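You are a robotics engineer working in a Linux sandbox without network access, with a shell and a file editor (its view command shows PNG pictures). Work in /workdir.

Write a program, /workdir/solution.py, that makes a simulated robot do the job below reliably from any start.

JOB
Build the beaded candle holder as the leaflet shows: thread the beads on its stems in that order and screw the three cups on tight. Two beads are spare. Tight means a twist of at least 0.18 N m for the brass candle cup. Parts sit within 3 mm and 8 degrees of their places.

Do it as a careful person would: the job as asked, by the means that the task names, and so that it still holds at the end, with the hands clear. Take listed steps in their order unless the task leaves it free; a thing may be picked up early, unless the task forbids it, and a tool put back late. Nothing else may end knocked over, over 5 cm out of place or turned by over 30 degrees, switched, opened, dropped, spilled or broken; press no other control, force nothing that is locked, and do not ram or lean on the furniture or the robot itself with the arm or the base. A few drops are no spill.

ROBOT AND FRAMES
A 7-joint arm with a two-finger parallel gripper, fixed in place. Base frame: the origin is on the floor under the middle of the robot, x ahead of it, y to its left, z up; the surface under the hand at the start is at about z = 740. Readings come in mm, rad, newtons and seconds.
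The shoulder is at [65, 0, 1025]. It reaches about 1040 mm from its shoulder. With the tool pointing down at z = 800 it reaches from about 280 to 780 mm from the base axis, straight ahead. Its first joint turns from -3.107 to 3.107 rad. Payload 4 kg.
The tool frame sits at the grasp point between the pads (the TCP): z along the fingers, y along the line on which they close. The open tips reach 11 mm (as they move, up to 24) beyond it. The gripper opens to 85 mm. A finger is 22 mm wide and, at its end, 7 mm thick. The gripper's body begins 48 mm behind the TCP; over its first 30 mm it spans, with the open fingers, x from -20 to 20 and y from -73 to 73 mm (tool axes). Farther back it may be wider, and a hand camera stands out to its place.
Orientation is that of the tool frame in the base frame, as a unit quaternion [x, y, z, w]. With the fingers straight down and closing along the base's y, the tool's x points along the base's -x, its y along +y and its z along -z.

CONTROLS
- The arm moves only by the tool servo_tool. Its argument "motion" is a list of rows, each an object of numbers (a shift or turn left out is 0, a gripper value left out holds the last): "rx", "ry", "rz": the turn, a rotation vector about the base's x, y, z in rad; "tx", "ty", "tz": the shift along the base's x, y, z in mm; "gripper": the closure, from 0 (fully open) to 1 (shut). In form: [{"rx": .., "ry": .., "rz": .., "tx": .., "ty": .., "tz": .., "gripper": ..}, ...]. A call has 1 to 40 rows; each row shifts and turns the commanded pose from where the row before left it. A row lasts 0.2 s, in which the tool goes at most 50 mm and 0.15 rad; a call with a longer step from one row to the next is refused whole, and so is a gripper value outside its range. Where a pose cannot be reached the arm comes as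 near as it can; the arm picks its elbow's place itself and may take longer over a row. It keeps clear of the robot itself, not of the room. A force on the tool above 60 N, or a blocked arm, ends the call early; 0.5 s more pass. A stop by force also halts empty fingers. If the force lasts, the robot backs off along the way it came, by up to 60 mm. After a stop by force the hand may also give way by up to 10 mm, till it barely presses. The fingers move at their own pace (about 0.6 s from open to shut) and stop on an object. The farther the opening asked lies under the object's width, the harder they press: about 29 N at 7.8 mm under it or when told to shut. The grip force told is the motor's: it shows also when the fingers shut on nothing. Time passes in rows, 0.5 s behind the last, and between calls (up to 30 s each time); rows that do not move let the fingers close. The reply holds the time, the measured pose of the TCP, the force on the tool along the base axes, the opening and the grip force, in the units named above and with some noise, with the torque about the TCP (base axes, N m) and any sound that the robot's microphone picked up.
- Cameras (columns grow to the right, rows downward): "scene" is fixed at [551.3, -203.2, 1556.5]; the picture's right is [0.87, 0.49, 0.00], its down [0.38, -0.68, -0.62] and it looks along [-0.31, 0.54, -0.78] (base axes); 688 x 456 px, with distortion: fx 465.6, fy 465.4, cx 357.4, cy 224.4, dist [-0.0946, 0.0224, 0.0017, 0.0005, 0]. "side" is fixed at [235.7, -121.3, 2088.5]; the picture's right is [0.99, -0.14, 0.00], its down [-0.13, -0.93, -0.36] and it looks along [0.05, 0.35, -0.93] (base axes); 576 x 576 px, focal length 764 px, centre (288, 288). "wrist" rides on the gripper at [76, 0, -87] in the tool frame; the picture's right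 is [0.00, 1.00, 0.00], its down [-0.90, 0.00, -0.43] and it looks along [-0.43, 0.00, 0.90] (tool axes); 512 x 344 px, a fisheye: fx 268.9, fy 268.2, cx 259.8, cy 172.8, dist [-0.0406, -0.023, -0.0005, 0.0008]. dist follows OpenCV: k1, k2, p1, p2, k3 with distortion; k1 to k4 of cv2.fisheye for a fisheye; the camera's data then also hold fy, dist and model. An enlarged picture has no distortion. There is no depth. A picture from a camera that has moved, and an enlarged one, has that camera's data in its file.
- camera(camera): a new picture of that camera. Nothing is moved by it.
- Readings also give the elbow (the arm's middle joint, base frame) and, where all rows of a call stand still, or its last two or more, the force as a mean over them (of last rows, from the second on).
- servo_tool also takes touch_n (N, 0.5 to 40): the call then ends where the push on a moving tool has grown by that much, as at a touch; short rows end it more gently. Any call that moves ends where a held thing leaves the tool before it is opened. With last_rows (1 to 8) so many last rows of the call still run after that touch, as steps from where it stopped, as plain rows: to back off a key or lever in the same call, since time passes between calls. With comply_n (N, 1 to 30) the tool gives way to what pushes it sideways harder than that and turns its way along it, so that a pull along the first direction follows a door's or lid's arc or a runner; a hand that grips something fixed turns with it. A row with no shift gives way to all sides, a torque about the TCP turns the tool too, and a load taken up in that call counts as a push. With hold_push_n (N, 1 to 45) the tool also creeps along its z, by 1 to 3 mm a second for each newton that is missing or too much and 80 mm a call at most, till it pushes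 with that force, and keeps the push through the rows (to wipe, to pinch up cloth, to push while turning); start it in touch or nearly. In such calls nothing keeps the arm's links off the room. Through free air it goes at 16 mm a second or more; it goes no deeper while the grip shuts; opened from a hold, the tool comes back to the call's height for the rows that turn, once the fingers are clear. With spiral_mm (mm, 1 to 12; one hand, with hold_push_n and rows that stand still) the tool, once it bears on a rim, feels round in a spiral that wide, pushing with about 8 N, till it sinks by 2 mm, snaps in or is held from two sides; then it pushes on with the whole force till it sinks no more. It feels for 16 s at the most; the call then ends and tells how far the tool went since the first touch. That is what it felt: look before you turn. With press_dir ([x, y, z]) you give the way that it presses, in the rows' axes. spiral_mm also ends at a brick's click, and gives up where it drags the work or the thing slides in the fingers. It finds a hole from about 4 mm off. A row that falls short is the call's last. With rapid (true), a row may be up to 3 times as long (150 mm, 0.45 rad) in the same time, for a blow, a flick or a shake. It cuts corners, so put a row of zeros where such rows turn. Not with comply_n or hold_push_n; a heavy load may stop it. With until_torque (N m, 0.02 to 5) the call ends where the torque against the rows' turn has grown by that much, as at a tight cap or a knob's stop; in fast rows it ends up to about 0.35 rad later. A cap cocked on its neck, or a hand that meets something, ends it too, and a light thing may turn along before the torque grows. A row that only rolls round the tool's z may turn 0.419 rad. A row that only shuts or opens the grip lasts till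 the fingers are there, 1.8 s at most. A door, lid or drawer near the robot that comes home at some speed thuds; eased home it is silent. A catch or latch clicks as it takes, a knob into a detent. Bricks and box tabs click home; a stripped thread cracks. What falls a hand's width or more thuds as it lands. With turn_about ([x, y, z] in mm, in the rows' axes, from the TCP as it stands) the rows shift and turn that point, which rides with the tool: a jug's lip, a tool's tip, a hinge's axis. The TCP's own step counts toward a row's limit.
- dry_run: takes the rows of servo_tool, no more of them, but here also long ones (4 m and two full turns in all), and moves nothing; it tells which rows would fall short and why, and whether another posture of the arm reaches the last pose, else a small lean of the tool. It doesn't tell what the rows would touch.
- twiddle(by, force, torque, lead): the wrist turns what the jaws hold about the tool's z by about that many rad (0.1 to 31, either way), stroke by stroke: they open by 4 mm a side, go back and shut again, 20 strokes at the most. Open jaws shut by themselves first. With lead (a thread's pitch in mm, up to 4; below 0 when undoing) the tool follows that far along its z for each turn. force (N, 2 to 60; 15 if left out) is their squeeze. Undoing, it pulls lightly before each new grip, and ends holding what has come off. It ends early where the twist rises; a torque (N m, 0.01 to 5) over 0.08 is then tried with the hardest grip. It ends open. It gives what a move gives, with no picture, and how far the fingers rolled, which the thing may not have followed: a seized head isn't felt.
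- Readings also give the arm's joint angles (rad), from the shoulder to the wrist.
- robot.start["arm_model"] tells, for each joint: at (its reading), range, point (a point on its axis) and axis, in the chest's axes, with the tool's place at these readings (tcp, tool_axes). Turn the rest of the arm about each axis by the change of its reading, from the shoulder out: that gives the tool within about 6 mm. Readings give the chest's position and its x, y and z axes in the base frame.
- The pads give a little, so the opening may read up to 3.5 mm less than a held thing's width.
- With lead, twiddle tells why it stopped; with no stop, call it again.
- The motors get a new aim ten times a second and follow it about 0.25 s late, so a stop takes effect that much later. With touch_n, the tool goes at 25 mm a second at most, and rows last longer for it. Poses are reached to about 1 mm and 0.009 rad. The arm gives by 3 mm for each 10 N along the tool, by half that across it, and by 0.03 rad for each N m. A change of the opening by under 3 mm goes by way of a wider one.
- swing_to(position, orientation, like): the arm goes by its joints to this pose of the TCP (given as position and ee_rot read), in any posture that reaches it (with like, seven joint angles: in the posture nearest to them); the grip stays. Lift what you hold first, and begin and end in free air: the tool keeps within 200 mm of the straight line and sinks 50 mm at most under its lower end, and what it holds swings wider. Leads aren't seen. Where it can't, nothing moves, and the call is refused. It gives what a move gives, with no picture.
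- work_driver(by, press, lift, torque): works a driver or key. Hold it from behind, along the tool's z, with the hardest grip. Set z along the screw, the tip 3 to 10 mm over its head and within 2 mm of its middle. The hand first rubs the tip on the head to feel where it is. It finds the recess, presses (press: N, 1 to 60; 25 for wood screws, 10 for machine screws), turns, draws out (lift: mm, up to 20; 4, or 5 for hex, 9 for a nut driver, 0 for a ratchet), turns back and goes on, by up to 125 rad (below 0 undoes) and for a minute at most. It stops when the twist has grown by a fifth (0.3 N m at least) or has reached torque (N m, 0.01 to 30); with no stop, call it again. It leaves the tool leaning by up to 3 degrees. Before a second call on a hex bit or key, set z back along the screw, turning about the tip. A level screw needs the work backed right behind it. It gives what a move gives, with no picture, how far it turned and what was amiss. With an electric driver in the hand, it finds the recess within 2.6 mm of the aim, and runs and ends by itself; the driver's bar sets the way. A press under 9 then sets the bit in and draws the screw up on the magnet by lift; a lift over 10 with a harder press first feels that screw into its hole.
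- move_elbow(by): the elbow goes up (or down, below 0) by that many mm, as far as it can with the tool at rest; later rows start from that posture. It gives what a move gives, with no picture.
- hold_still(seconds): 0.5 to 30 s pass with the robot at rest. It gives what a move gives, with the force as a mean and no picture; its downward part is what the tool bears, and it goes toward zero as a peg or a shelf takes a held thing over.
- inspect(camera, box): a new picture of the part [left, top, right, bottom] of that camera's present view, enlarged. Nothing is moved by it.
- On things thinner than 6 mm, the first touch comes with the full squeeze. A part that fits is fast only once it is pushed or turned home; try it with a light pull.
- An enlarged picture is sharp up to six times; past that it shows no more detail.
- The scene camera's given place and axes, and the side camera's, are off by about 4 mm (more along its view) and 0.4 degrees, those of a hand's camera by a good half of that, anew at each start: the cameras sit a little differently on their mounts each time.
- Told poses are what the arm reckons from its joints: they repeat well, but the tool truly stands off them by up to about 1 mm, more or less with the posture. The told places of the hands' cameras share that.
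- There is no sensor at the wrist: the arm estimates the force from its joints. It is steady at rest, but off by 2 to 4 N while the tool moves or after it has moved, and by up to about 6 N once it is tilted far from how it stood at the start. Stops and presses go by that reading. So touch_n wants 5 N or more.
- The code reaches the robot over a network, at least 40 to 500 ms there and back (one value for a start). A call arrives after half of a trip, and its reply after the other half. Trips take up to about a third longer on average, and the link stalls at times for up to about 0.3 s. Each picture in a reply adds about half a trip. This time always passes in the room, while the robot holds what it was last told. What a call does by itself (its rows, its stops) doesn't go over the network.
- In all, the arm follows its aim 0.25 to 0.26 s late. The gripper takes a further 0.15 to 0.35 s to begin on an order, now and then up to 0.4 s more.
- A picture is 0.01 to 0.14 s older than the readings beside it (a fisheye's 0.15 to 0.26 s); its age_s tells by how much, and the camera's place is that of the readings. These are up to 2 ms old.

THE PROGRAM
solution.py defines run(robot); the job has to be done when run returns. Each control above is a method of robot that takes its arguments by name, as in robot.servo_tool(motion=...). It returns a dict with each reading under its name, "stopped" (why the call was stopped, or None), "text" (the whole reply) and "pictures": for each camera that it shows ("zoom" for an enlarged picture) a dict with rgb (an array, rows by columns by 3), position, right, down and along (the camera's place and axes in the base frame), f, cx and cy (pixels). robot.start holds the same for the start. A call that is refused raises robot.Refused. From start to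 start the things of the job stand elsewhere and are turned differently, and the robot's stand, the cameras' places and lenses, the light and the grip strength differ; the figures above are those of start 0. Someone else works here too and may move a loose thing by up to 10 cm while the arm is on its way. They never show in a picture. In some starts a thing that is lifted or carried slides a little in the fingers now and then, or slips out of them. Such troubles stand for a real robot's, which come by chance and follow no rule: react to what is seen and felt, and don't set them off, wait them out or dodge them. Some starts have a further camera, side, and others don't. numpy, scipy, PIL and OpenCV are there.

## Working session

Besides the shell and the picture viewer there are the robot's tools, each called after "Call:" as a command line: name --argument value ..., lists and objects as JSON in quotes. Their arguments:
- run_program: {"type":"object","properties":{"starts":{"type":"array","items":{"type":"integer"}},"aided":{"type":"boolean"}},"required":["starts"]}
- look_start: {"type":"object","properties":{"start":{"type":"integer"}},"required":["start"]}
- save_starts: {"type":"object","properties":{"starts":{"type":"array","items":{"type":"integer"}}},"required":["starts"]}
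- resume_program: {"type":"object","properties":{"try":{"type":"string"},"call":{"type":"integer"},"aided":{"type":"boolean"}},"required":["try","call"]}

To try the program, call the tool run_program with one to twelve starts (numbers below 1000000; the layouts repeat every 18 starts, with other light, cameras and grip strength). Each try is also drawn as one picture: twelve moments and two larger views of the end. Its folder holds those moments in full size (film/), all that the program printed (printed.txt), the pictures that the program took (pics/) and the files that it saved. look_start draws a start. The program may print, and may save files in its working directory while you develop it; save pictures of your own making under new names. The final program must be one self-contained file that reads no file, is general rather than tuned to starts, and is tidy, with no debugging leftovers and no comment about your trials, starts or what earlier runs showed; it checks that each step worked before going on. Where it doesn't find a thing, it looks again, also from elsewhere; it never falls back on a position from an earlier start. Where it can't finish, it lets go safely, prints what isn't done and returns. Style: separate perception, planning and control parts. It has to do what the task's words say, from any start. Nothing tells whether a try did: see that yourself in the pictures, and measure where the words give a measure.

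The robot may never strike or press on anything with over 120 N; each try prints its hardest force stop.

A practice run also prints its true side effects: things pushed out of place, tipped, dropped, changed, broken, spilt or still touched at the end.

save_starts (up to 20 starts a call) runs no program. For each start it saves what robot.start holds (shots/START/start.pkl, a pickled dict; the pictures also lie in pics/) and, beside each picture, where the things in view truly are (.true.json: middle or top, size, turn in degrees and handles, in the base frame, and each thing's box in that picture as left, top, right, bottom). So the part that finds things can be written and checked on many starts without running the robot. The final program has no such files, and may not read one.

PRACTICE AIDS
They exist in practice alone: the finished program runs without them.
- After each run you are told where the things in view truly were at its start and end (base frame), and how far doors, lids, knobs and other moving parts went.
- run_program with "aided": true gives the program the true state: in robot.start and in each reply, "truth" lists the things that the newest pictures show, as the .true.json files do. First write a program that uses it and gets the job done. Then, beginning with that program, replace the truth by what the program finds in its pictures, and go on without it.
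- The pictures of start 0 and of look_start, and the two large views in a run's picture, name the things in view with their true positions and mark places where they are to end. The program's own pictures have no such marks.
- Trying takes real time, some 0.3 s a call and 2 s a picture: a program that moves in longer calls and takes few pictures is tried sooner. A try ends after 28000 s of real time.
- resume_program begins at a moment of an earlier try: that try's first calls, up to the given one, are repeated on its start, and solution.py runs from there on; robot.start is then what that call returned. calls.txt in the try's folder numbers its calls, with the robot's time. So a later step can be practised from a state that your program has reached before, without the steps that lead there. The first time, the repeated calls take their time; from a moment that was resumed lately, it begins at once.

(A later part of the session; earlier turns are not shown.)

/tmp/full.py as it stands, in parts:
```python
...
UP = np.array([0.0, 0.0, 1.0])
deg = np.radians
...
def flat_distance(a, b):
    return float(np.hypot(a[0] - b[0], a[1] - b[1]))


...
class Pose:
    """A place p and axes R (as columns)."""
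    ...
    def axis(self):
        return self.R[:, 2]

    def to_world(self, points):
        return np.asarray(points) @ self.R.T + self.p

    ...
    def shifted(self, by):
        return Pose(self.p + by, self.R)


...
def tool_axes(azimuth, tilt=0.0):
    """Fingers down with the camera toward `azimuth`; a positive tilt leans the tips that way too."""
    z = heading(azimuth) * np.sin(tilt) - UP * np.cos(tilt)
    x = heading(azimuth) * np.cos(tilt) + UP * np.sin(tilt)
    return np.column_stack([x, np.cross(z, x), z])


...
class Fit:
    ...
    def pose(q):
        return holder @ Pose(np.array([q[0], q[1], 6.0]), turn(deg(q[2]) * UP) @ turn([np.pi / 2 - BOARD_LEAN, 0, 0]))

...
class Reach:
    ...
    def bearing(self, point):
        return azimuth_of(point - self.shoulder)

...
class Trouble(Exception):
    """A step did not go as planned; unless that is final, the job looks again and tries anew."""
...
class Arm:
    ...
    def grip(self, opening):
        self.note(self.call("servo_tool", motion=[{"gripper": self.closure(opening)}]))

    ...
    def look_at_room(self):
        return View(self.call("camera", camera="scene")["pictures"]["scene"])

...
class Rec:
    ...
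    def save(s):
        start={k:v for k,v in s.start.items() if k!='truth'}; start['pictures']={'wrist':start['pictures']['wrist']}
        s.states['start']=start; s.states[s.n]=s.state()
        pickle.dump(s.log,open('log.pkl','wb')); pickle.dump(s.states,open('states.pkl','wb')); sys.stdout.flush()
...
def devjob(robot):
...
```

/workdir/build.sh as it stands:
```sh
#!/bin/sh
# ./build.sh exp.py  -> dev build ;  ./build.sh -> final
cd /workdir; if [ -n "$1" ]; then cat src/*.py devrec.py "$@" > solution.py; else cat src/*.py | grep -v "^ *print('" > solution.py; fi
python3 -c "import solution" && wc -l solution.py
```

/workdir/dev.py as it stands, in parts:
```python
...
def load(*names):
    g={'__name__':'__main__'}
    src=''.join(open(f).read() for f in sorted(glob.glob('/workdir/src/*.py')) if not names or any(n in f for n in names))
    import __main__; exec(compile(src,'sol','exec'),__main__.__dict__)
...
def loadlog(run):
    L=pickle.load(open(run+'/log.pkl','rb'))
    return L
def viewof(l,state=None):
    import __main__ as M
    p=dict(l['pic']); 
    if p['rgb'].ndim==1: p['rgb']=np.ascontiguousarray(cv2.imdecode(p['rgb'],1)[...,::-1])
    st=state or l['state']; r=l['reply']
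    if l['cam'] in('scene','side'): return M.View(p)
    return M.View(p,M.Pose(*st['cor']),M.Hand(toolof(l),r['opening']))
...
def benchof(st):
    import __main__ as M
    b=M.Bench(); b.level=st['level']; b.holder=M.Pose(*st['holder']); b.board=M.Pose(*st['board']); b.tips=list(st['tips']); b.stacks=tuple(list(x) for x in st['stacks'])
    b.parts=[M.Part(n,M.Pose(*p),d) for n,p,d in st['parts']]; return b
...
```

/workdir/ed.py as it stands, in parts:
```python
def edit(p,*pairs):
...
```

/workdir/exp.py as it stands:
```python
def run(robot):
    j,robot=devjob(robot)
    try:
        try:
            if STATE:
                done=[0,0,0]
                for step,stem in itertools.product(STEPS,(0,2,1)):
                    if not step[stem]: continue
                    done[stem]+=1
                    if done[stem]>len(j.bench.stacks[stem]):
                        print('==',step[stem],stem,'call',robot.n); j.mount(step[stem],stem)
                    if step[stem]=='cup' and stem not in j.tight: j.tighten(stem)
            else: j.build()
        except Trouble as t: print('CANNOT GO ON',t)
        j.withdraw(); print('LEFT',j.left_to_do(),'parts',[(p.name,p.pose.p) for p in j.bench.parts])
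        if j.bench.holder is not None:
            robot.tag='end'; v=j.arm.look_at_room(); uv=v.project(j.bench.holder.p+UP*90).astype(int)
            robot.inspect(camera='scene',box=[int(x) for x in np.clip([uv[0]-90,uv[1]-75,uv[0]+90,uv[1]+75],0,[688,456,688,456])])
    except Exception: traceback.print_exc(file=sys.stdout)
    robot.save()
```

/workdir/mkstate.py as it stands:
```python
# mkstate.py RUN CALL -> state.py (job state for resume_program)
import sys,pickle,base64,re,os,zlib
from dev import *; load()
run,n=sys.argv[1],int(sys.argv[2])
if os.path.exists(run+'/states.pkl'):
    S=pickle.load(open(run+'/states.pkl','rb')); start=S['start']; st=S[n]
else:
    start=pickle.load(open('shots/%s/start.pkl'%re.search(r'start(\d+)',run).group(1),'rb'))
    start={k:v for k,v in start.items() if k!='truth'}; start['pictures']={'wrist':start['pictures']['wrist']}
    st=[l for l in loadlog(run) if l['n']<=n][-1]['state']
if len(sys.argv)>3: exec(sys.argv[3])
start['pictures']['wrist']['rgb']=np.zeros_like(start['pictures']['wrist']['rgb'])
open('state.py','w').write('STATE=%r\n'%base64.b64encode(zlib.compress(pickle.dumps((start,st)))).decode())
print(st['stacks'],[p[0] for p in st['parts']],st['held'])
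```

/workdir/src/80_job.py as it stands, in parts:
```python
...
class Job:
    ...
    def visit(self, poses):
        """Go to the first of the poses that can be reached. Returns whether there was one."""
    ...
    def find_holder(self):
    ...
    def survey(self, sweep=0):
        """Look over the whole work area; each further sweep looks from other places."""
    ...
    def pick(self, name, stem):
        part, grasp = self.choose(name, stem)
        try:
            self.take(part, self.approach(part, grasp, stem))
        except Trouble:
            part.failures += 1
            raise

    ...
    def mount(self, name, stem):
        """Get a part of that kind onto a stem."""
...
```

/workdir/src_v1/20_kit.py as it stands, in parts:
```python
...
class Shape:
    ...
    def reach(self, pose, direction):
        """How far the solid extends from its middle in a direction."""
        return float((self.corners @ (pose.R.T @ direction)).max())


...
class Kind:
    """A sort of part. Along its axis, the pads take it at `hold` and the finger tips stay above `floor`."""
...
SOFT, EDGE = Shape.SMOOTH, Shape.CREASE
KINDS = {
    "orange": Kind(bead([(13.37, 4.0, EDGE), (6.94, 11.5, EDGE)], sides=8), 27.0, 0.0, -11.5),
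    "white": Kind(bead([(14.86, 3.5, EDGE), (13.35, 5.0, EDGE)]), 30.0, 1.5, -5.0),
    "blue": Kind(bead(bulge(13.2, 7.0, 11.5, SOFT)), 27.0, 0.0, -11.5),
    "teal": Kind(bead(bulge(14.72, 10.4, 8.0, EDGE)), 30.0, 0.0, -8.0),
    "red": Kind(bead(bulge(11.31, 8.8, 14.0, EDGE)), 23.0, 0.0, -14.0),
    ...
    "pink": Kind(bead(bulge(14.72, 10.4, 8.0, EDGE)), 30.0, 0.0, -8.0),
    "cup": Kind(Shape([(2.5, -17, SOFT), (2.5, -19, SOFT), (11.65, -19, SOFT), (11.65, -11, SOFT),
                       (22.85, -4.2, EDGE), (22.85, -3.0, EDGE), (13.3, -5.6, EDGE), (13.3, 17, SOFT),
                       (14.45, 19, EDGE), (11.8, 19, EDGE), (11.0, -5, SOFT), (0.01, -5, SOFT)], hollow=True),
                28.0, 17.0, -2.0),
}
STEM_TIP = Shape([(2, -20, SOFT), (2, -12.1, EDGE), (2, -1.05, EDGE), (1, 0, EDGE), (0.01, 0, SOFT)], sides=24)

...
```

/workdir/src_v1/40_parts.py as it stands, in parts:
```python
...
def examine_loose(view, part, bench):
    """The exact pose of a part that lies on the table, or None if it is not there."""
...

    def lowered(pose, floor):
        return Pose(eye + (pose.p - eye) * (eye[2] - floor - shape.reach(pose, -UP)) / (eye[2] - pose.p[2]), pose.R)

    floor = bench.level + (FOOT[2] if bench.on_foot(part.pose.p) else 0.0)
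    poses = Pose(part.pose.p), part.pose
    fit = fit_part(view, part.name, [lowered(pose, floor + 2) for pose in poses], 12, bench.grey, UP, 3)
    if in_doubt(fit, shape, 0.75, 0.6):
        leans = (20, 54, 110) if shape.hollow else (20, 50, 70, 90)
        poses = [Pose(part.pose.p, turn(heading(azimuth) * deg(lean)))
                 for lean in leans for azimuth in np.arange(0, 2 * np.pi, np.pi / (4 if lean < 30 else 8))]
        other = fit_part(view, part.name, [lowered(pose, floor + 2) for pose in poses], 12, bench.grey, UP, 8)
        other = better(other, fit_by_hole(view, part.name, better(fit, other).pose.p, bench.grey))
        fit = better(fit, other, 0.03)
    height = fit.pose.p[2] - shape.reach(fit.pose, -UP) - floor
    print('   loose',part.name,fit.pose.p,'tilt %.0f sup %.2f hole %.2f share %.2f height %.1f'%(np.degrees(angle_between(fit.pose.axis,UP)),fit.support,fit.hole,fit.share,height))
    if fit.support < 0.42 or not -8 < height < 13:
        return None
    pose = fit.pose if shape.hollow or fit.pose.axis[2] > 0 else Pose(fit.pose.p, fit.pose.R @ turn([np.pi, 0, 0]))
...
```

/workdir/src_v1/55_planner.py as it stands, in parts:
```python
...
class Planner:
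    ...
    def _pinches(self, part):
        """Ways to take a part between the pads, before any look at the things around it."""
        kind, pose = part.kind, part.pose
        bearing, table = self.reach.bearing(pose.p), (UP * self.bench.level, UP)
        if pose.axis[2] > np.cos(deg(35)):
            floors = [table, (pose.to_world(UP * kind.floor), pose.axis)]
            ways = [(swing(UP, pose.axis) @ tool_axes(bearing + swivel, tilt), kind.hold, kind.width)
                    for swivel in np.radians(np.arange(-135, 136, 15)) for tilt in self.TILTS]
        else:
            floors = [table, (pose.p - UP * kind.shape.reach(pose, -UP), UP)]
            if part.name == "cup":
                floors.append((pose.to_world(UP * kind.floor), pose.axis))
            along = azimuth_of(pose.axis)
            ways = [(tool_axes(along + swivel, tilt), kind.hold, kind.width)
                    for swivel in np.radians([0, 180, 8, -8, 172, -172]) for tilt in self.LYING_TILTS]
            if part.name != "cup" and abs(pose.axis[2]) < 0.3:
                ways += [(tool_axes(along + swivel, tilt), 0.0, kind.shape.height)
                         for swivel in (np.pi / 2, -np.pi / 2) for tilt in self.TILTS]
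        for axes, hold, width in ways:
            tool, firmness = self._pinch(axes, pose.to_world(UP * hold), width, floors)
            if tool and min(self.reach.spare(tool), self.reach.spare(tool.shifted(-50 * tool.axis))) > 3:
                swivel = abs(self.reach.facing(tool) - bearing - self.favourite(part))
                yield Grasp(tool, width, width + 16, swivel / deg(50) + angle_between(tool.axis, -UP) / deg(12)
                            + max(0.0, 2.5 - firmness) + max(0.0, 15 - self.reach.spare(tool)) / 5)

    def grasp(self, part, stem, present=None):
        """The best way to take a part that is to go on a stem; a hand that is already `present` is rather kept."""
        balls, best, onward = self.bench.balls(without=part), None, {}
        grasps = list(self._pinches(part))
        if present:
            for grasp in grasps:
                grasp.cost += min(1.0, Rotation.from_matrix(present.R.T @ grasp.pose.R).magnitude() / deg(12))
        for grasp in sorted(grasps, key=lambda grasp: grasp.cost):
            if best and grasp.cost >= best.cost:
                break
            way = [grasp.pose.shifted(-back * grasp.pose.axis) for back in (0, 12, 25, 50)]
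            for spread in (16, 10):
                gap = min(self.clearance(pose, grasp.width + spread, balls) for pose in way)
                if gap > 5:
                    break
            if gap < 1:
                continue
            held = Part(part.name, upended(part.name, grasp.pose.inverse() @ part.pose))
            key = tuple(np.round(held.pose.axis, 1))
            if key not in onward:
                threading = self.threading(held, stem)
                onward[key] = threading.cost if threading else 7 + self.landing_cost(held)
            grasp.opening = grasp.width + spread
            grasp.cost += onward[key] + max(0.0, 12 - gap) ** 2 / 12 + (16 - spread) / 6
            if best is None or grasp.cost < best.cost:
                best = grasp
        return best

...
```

View /workdir/v/a.png

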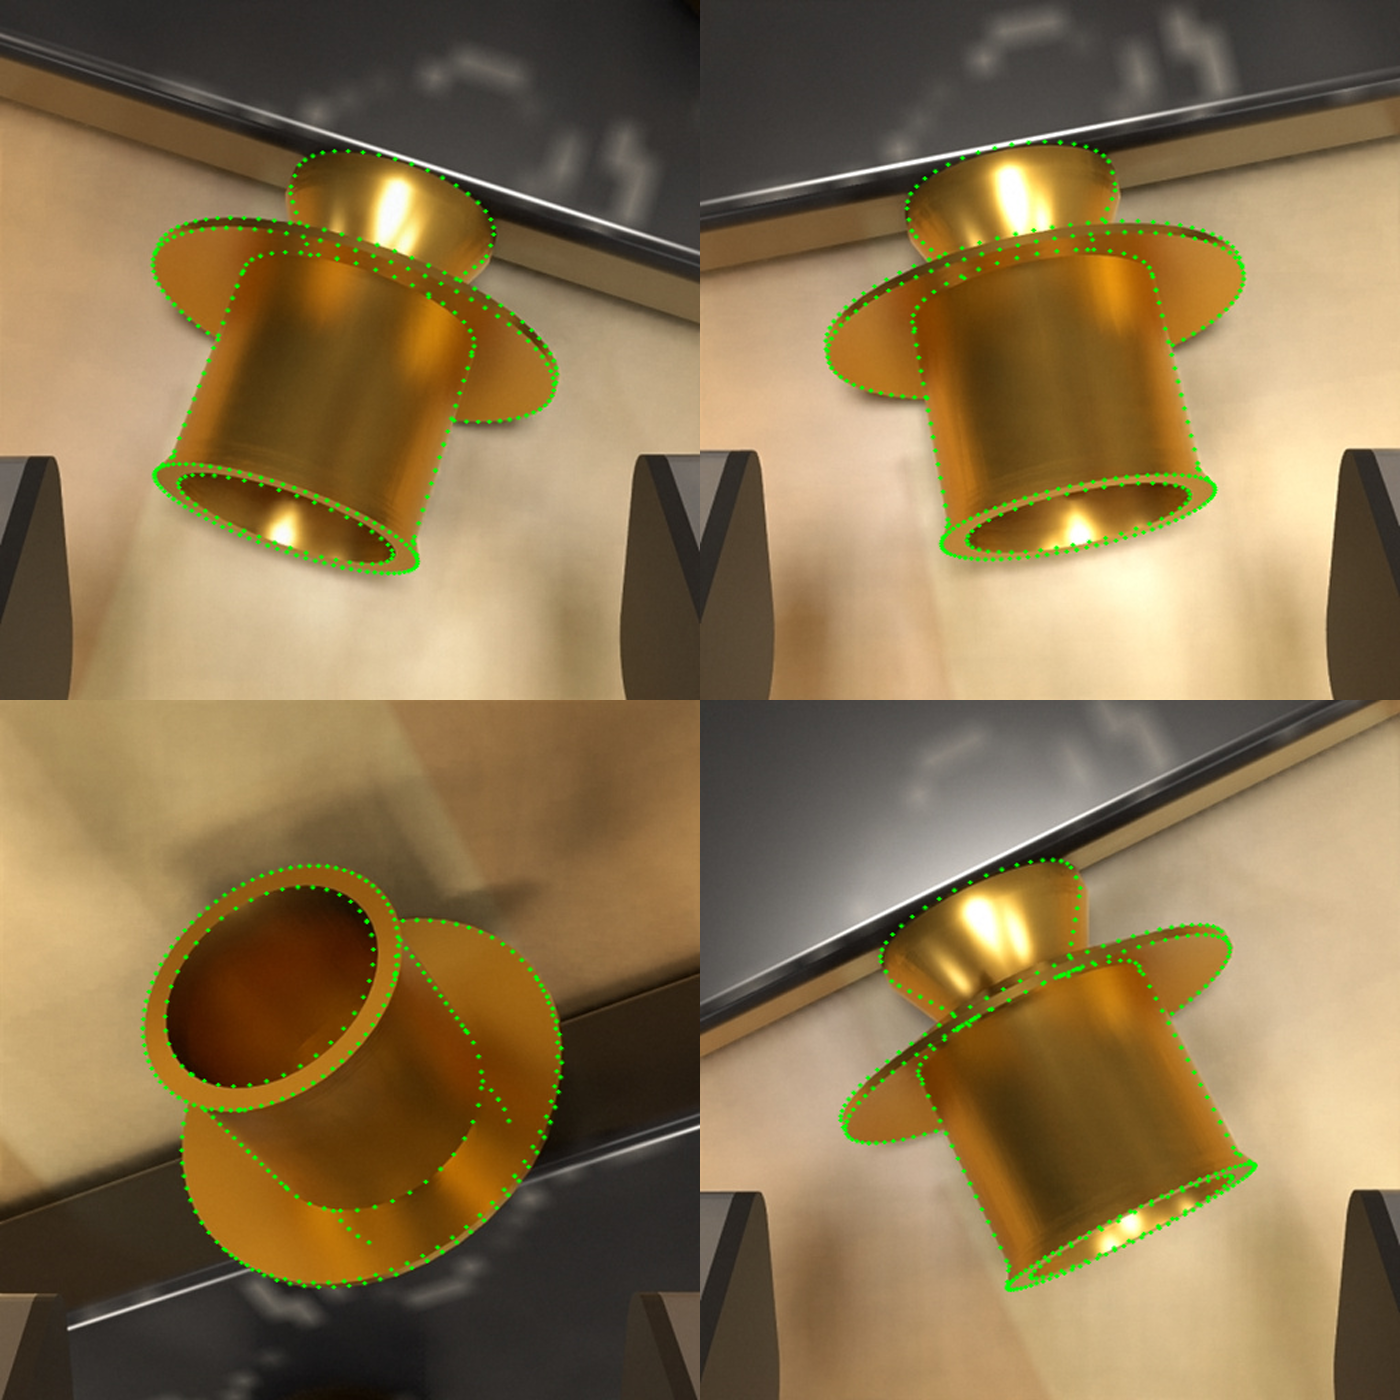

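```bash
cd /workdir && python3 - <<'E'
from ed import edit
edit('src/20_kit.py',
('''(11.65, -19, SOFT), (11.65, -11, SOFT),
                       (22.85, -4.2, EDGE), (22.85, -3.0, EDGE), (13.3, -5.6, EDGE), (13.3, 17, SOFT),
                       (14.45, 19, EDGE), (11.8, 19, EDGE), (11.0, -5, SOFT), (0.01, -5, SOFT)], hollow=True),
''','''(11.65, -19, SOFT), (11.65, -17, SOFT), (7.4, -9, SOFT),
                       (7.4, -8, SOFT), (22.85, -4.2, EDGE), (22.85, -3.0, EDGE), (13.3, -5.6, EDGE), (13.3, 17, SOFT),
                       (14.45, 19, EDGE), (11.8, 19, EDGE), (11.0, -5, SOFT), (0.01, -5, SOFT)], hollow=True),
'''))
edit('src/40_parts.py',
('''(20, 54, 110) if shape.hollow''','''(20, 38, 54, 68, 82, 96, 110, 165) if shape.hollow'''),
('''np.pi / (4 if lean < 30 else 8))]''','''np.pi / (8 if 30 < lean < 150 else 4))]'''))
E
cat > t32.py <<'E'
from dev import *; load()
run=sys.argv[1]; lo,hi=int(sys.argv[2]),int(sys.argv[3])
for i,l in enumerate(loadlog(run)):
    if not(lo<=l['n']<=hi) or l['cam']!='zoom': continue
    v=viewof(l); st=l['state']; b=benchof(st); b.grey=st['grey']
    cups=[p for p in b.parts if p.name=='cup']
    if not cups or st['held']: continue
    t=time.time(); p=examine_loose(v,cups[0],b); print(i,l['n'],p and (p.p,p.axis),'%.1fs'%(time.time()-t))
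E
python3 t32.py runs/045_start116 520 900; sed -n '/def landing(/,$p' src/55_planner.py | tail -14; sed -n 478,545p runs/045_start116/calls.txt | awk '{printf "%s %s; ",$1,$4}'
```

```text
   loose cup [303.31 488.21 762.48] tilt 79 sup 0.72 hole 0.00 share 1.00 height -0.7
176 540 (array([303.27, 488.12, 763.16]), array([-0.69, -0.69,  0.2 ])) 0.9s
   loose cup [303.19 488.25 762.45] tilt 79 sup 0.73 hole 0.00 share 1.00 height -0.7
178 546 (array([303.15, 488.16, 763.16]), array([-0.69, -0.69,  0.2 ])) 0.9s
   loose cup [303.19 488.09 762.12] tilt 79 sup 0.76 hole 0.00 share 1.00 height -1.0
180 554 (array([303.07, 488.02, 763.16]), array([-0.69, -0.69,  0.2 ])) 0.8s
   loose cup [302.85 488.2  763.54] tilt 78 sup 0.76 hole 0.00 share 1.00 height 0.4
192 581 (array([303.2 , 488.32, 763.16]), array([-0.7 , -0.69,  0.2 ])) 0.9s
   loose cup [303.23 487.94 762.62] tilt 79 sup 0.69 hole 0.00 share 1.00 height -0.5
204 606 (array([303.22, 487.94, 763.16]), array([-0.69, -0.69,  0.19])) 1.0s
   loose cup [303.34 488.24 762.52] tilt 79 sup 0.75 hole 0.00 share 1.00 height -0.6
216 631 (array([303.28, 488.17, 763.16]), array([-0.69, -0.69,  0.2 ])) 0.8s
   loose cup [303.3  487.78 762.63] tilt 79 sup 0.73 hole 0.00 share 1.00 height -0.5
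240 683 (array([303.27, 487.71, 763.16]), array([-0.69, -0.69,  0.2 ])) 0.9s
   loose cup [303.05 488.11 762.7 ] tilt 79 sup 0.73 hole 0.00 share 1.00 height -0.5
242 689 (array([303.03, 488.05, 763.16]), array([-0.69, -0.69,  0.2 ])) 1.0s
   loose cup [303.09 487.98 762.59] tilt 79 sup 0.68 hole 0.00 share 1.00 height -0.6
244 695 (array([303.08, 487.98, 763.16]), array([-0.69, -0.69,  0.19])) 0.8s
   loose cup [302.91 487.85 763.56] tilt 78 sup 0.75 hole 0.00 share 1.00 height 0.4
256 720 (array([303.26, 487.97, 763.16]), array([-0.7 , -0.69,  0.2 ])) 0.8s
   loose cup [303.02 488.05 762.3 ] tilt 79 sup 0.75 hole 0.00 share 1.00 height -0.9
268 745 (array([302.92, 487.98, 763.16]), array([-0.69, -0.69,  0.2 ])) 0.9s
   loose cup [303.43 488.18 762.55] tilt 79 sup 0.74 hole 0.00 share 1.00 height -0.6
280 771 (array([303.39, 488.1 , 763.16]), array([-0.69, -0.69,  0.2 ])) 0.9s
   loose cup [303.22 488.17 762.38] tilt 79 sup 0.73 hole 0.00 share 1.00 height -0.8
304 825 (array([303.16, 488.08, 763.16]), array([-0.69, -0.69,  0.2 ])) 0.8s
   loose cup [305.11 494.41 766.97] tilt 80 sup 0.72 hole 0.00 share 1.00 height 3.8
306 830 (array([302.76, 498.15, 763.17]), array([-0.7 , -0.69,  0.18])) 0.8s
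                options.append((abs(swivel) / deg(60) + flat_distance(spot, present.p) / 400 + crosswise
                                + abs(self.reach.radius(spot) - 570) / 80, len(options), pose))
        for margin, (_, _, pose) in itertools.product((16, 8), sorted(options)):
            way = (pose, pose.shifted(UP * 50), pose.shifted(-50 * pose.axis))
            if all(self.clearance(p, held.kind.width + 16, balls, held) > margin for p in way):
                return pose
        return None


def upended(name, pose):
    """A bead is the same from both ends: in the tool frame, let its axis point toward the hand."""
    if name != "cup" and pose.axis[2] > 0:
        return Pose(pose.p, pose.R @ turn([np.pi, 0, 0]))
    return pose
478 inspect; 479 servo_tool; 480 hold_still; 481 servo_tool; 482 servo_tool; 483 servo_tool; 484 camera; 485 servo_tool; 486 inspect; 487 servo_tool; 488 move_elbow; 489 inspect; 490 servo_tool; 491 inspect; 492 servo_tool; 493 inspect; 494 servo_tool; 495 inspect; 496 servo_tool; 497 move_elbow; 498 inspect; 499 servo_tool; 500 inspect; 501 servo_tool; 502 inspect; 503 servo_tool; 504 inspect; 505 servo_tool; 506 inspect; 507 servo_tool; 508 inspect; 509 servo_tool; 510 inspect; 511 servo_tool; 512 inspect; 513 servo_tool; 514 inspect; 515 servo_tool; 516 inspect; 517 servo_tool; 518 move_elbow; 519 camera; 520 servo_tool; 521 camera; 522 servo_tool; 523 camera; 524 servo_tool; 525 camera; 526 servo_tool; 527 camera; 528 servo_tool; 529 camera; 530 servo_tool; 531 camera; 532 servo_tool; 533 camera; 534 servo_tool; 535 camera; 536 servo_tool; 537 camera; 538 servo_tool; 539 camera; 540 inspect; 541 hold_still; 542 servo_tool; 543 swing_to; 544 servo_tool; 545 camera; 
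```

```bash
cd /workdir && python3 mkstate.py runs/045_start116 535; ./build.sh state.py exp.py
```

```text
[['orange', 'white', 'blue', 'teal', 'red', 'cup'], ['black', 'white', 'red', 'teal', 'orange', 'blue'], ['orange', 'white', 'blue', 'teal', 'red', 'cup']] ['pink', 'green', 'cup'] None
2108 solution.py
```

Call:
resume_program --try "045_start116" --call 535

```text
start 116: the program ran to its end; ended at 1422 s after 144 calls; force stops 0; side effects: none; picture: runs/046_start116/film.png
truly, at the start (base frame, mm): orange bicone bead middle [472.0, 281.0, 756.0], turned 162.0 degrees; white disc bead middle [312.0, 394.0, 745.0], turned -15.0 degrees; blue round bead middle [227.0, 509.0, 751.0], turned 2.0 degrees; teal wheel bead middle [-33.0, 763.0, 748.0], turned 83.0 degrees; red barrel bead middle [410.0, 203.0, 754.0], turned 178.0 degrees; black drum bead middle [273.0, 759.0, 750.0], turned -36.0 degrees; white disc bead middle [725.0, 420.0, 745.0], turned 151.0 degrees; red barrel bead middle [257.0, 458.0, 754.0], turned 16.0 degrees; teal wheel bead middle [390.0, 340.0, 748.0], turned 115.0 degrees; orange bicone bead middle [224.0, 791.0, 751.0], turned -113.0 degrees; blue round bead middle [142.0, 474.0, 751.0], turned 38.0 degrees; orange bicone bead middle [503.0, 211.0, 756.0], turned 23.0 degrees; white disc bead middle [690.0, 182.0, 745.0], turned -128.0 degrees; blue round bead middle [281.0, 311.0, 751.0], turned 42.0 degrees; teal wheel bead middle [585.0, 457.0, 748.0], turned -37.0 degrees; red barrel bead middle [627.0, 254.0, 759.0], turned -62.0 degrees
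truly, at the end (base frame, mm): orange bicone bead middle [428.0, 449.0, 781.0], turned 162.0 degrees; white disc bead middle [368.0, 509.0, 795.0], turned 0.0 degrees; blue round bead middle [368.0, 510.0, 878.0], turned -27.0 degrees; teal wheel bead middle [368.0, 510.0, 836.0], turned 31.0 degrees; red barrel bead middle [428.0, 449.0, 856.0], turned -170.0 degrees; black drum bead middle [367.0, 509.0, 780.0], turned -63.0 degrees; white disc bead middle [427.0, 449.0, 798.0], turned 167.0 degrees; red barrel bead middle [368.0, 510.0, 814.0], turned -14.0 degrees; teal wheel bead middle [428.0, 449.0, 834.0], turned 114.0 degrees; orange bicone bead middle [368.0, 510.0, 855.0], turned -149.0 degrees; blue round bead middle [428.0, 449.0, 814.0], turned 3.0 degrees; orange bicone bead middle [307.0, 569.0, 781.0], turned 42.0 degrees; white disc bead middle [308.0, 569.0, 798.0], turned -104.0 degrees; blue round bead middle [308.0, 570.0, 814.0], turned 61.0 degrees; teal wheel bead middle [308.0, 569.0, 834.0], turned -35.0 degrees; red barrel bead middle [307.0, 569.0, 856.0], turned -42.0 degrees
```

```bash
cd /workdir; cat runs/046_start116/log.txt | cut -c1-200 | grep -v '^sight' | head -70
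```

```text
== cup 1 call 1
   loose cup [303.08 488.16 762.46] tilt 79 sup 0.74 hole 0.00 share 1.00 height -0.7
   loose cup [303.21 488.07 762.52] tilt 79 sup 0.78 hole 0.00 share 1.00 height -0.6
   grasp cost 11.7 tilt 40 swivel -19
   grip 28.0 24.4 [ 0.57 -0.98  0.34]
   held [10.08  0.82 24.59] [-0.63  0.01 -0.78] moved 1.0 1deg sup 0.73 hole 0.00 share 0.85
   elbow 110
   held [10.64 -0.22 25.51] [-0.63  0.01 -0.77] moved 1.5 0deg sup 0.78 hole 0.00 share 0.86
   elbow 49
   [20 servo_tool t=1113.1] stopped in row 9: the force on the tool changed by as much as was asked; the commanded pose now lies on the row's line, as far along as the tool got | None | [256.8, 452.5,
   put down [-0.17  0.21 -0.69]
   elbow 58
   untwist [1.874, 0.583, 1.302, 1.168, 2.571, -1.768, -2.67]
   loose cup [261.73 446.88 759.46] tilt 0 sup 0.80 hole 0.00 share 1.00 height 0.4
   grasp cost 0.5 tilt 6 swivel 0
   grip 27.3 24.6 [ 0.16 -0.22 -0.12]
   held [-1.69  0.68 24.13] [ 0.12 -0.00 -0.99] moved 0.7 1deg sup 0.71 hole 0.00 share 0.73
   held [-1.83  0.10 23.75] [ 0.12 -0.01 -0.99] moved 0.7 0deg sup 0.74 hole 0.00 share 0.71
   [39 servo_tool t=1161.2] stopped in row 8: the force on the tool changed by as much as was asked; the commanded pose now lies on the row's line, as far along as the tool got | None | [262.2, 445.8,
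   put down [-0.15  0.31  0.30]
   loose cup [262.50 447.08 759.45] tilt 0 sup 0.80 hole 0.00 share 1.00 height 0.4
   grasp cost 0.5 tilt 6 swivel 0
   grip 28.0 24.6 [-0.51 -0.33 -0.52]
   held [-1.30  0.59 23.67] [ 0.12  0.00 -0.99] moved 0.6 0deg sup 0.72 hole 0.00 share 0.75
   held [-1.71  0.34 23.77] [ 0.12 -0.00 -0.99] moved 0.5 0deg sup 0.75 hole 0.00 share 0.76
   [55 servo_tool t=1184.6] stopped in row 8: the force on the tool changed by as much as was asked; the commanded pose now lies on the row's line, as far along as the tool got | None | [262.0, 445.6,
   put down [0.01 0.16 0.29]
   loose cup [262.50 446.76 759.59] tilt 0 sup 0.79 hole 0.00 share 1.00 height 0.5
   grasp cost 0.5 tilt 6 swivel 0
   grip 28.0 24.9 [-0.09  0.24  0.18]
   held [-1.75  0.83 24.21] [ 0.11 -0.00 -0.99] moved 0.9 1deg sup 0.70 hole 0.00 share 0.75
   held [-1.70  0.28 24.01] [ 0.11 -0.01 -0.99] moved 0.6 0deg sup 0.72 hole 0.00 share 0.78
   held [-1.76  0.49 24.12] [ 0.11 -0.01 -0.99] moved 0.2 0deg sup 0.71 hole 0.00 share 0.76
   [74 servo_tool t=1210.0] stopped in row 8: the force on the tool changed by as much as was asked; the commanded pose now lies on the row's line, as far along as the tool got | None | [258.8, 412.3,
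   put down [-0.51  0.26  0.23]
   loose cup [259.76 413.16 759.64] tilt 0 sup 0.77 hole 0.00 share 1.00 height 0.6
   grasp cost 0.0 tilt 0 swivel 0
   grip 28.0 25.0 [-0.04  0.10  0.24]
   held [ 0.06  0.59 23.42] [ 0.01 -0.00 -1.00] moved 0.7 1deg sup 0.80 hole 0.00 share 0.76
   held [-0.10  0.85 23.50] [ 0.02  0.00 -1.00] moved 0.3 0deg sup 0.79 hole 0.00 share 0.75
   tip [-0.51 -0.31  0.00] sup 0.58 share 0.80 tilt 1 depth 10
   [88 servo_tool t=1230.2] stopped in row 7: the force on the tool changed by as much as was asked; the commanded pose now lies on the row's line, as far along as the tool got | None | [366.9, 509.5,
   held [ 0.58  0.93 23.51] [ 0.03  0.00 -1.00] moved 0.7 1deg sup 0.81 hole 0.00 share 0.76
   inserted depth 7.4 of 10.0 [ 0.49 -0.02] lean 0.4 [-1.3, -1.1, 3.0]
   [91 twiddle t=1266.4] None | None | [367.1, 509.3, 933.4] [1.6, 0.9, -0.4] 42.0 7.854
   elbow 72
   stack cup [ 0.18 -0.04  1.82] along 0.3 sup 0.86 hole 0.00
  settled cup 1 1.8171838314382367 t 1274.8
   [100 twiddle t=1331.1] None | None | [367.4, 509.5, 919.1] [-0.3, -0.8, 0.3] 67.2 12.566
   [102 twiddle t=1366.1] the twist at the wrist rose to the torque asked for | None | [367.8, 509.0, 918.4] [0.7, 0.1, 0.7] 67.5 5.271
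   wrench 44.8 23.8 idle [-0.02  0.04  0.06  0.04 -0.05  0.01 -0.09 -0.04  0.09  0.00 -0.05  0.02] twists [0.10 0.31 0.26 0.39 0.36 0.45 0.51 0.64]
   twist 0.43 turned 25.7
   elbow 59
stems [  0.11  -0.08 146.67] -0.08 [1, 0, 2]
LEFT [] parts [('pink', array([139.88, 754.04, 749.50])), ('green', array([136.56, 576.83, 753.00]))]
```

```bash
cd /workdir && sed -n '/def landing(/,/return None/p' src/55_planner.py | tail -16 && python3 - <<'E'
from ed import edit
edit('src/55_planner.py',
('''np.round(held.pose.axis, 1)''','''np.round(30 * held.pose.axis)'''),
('''                    for swivel in np.radians(np.arange(-135, 136, 15)) for tilt in self.TILTS]
        else:
''','''                    for swivel in np.radians(np.arange(-135, 136, 15)) for tilt in self.TILTS]
        elif pose.axis[2] < -np.cos(deg(35)):
            floors = [table, (pose.to_world(UP * CUP_NUT.floor), -pose.axis)]
            ways = [(tool_axes(bearing + swivel, tilt), CUP_NUT.hold, CUP_NUT.width)
                    for swivel in np.radians(np.arange(-135, 136, 15)) for tilt in np.radians([48, 55])]
        else:
'''),
('''        """Ways to take a part between the pads, before any look at the things around it."""''',
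 '''        """Ways to take a standing, overturned or lying part, before any look at the things around it."""'''),
('''            way = (pose, pose.shifted(UP * 50), pose.shifted(-50 * pose.axis))
''','''            again = Pose(pose.to_world(held.pose.p) + UP * 20, tool_axes(self.reach.bearing(pose.p)))
            way = (pose, pose.shifted(UP * 50), pose.shifted(-50 * pose.axis), again)
'''))
edit('src/20_kit.py',
('''STEM_TIP = ''','''CUP_NUT = Kind(KINDS["cup"].shape, 23.3, -18.0, -7.0)
STEM_TIP = '''))
E
cat > exp3.py <<'E'
def run(robot):
    j,robot=devjob(robot)
    try:
        j.find_holder(); j.survey(); a=j.arm; b=j.bench
        rng=np.random.default_rng(int(robot.start['pictures']['scene']['position'][0]*100)%9973)
        name='cup'
        j.pick(name,1)
        for k in range(2):
            if len([p for p in b.parts if p.name==name])<2: j.survey(k+1)
        others=[p.pose.p for p in b.parts if p.name==name]; print('others',others)
        real=j.planner.grasp
        j.planner.grasp=lambda part,*r: None if any(flat_distance(part.pose.p,o)<15 for o in others) else real(part,*r)
        drops=[0]; realins=j.insert
        def insert(plan):
            if drops[0]>=4 or a.reply['time']>750: raise Trouble('END',final=True)
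            drops[0]+=1; print('== READY, drop',drops[0],'t',a.reply['time'],'call',robot.n)
            goal=a.command.shifted(b.holder.R@np.array([rng.uniform(-60,60),rng.uniform(-110,-10),rng.uniform(5,25)]))
            j.visit([goal]); a.grip(60); a.grip(0); raise Trouble('dropped')
        j.insert=insert
        j.ATTEMPTS=40; j.settle=lambda *r: False
        j.mount(name,1)
    except Trouble as t: print('STOP',t,'t',j.arm.reply['time'])
    except Exception: traceback.print_exc(file=sys.stdout)
    robot.tag='end'; j.arm.look_at_room()
    robot.save()
E
./build.sh exp3.py
```

```text
                                        * (abs(tilt) > deg(39)))) @ axes
            elif held.name != "cup":
                axes = swing(axis, unit(axis * [1, 1, 0])) @ axes
            part = Pose(np.zeros(3), axes @ held.pose.R)
            pose = Pose(spot + UP * held.kind.shape.reach(part, -UP) - axes @ held.pose.p, axes)
            pose = pose.shifted(UP * max(0.0, spot[2] + 1 - Hand(pose, held.kind.width).bottoms().min()))
            spare = min(self.reach.spare(pose), self.reach.spare(pose.shifted(UP * 50)))
            if spare > 8:
                crosswise = 0.0 if standing else 4 * abs(np.cross(part.axis, heading(bearing))[2])
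                options.append((abs(swivel) / deg(60) + flat_distance(spot, present.p) / 400 + crosswise
                                + abs(self.reach.radius(spot) - 570) / 80, len(options), pose))
        for margin, (_, _, pose) in itertools.product((16, 8), sorted(options)):
            way = (pose, pose.shifted(UP * 50), pose.shifted(-50 * pose.axis))
            if all(self.clearance(p, held.kind.width + 16, balls, held) > margin for p in way):
                return pose
        return None
2118 solution.py
```

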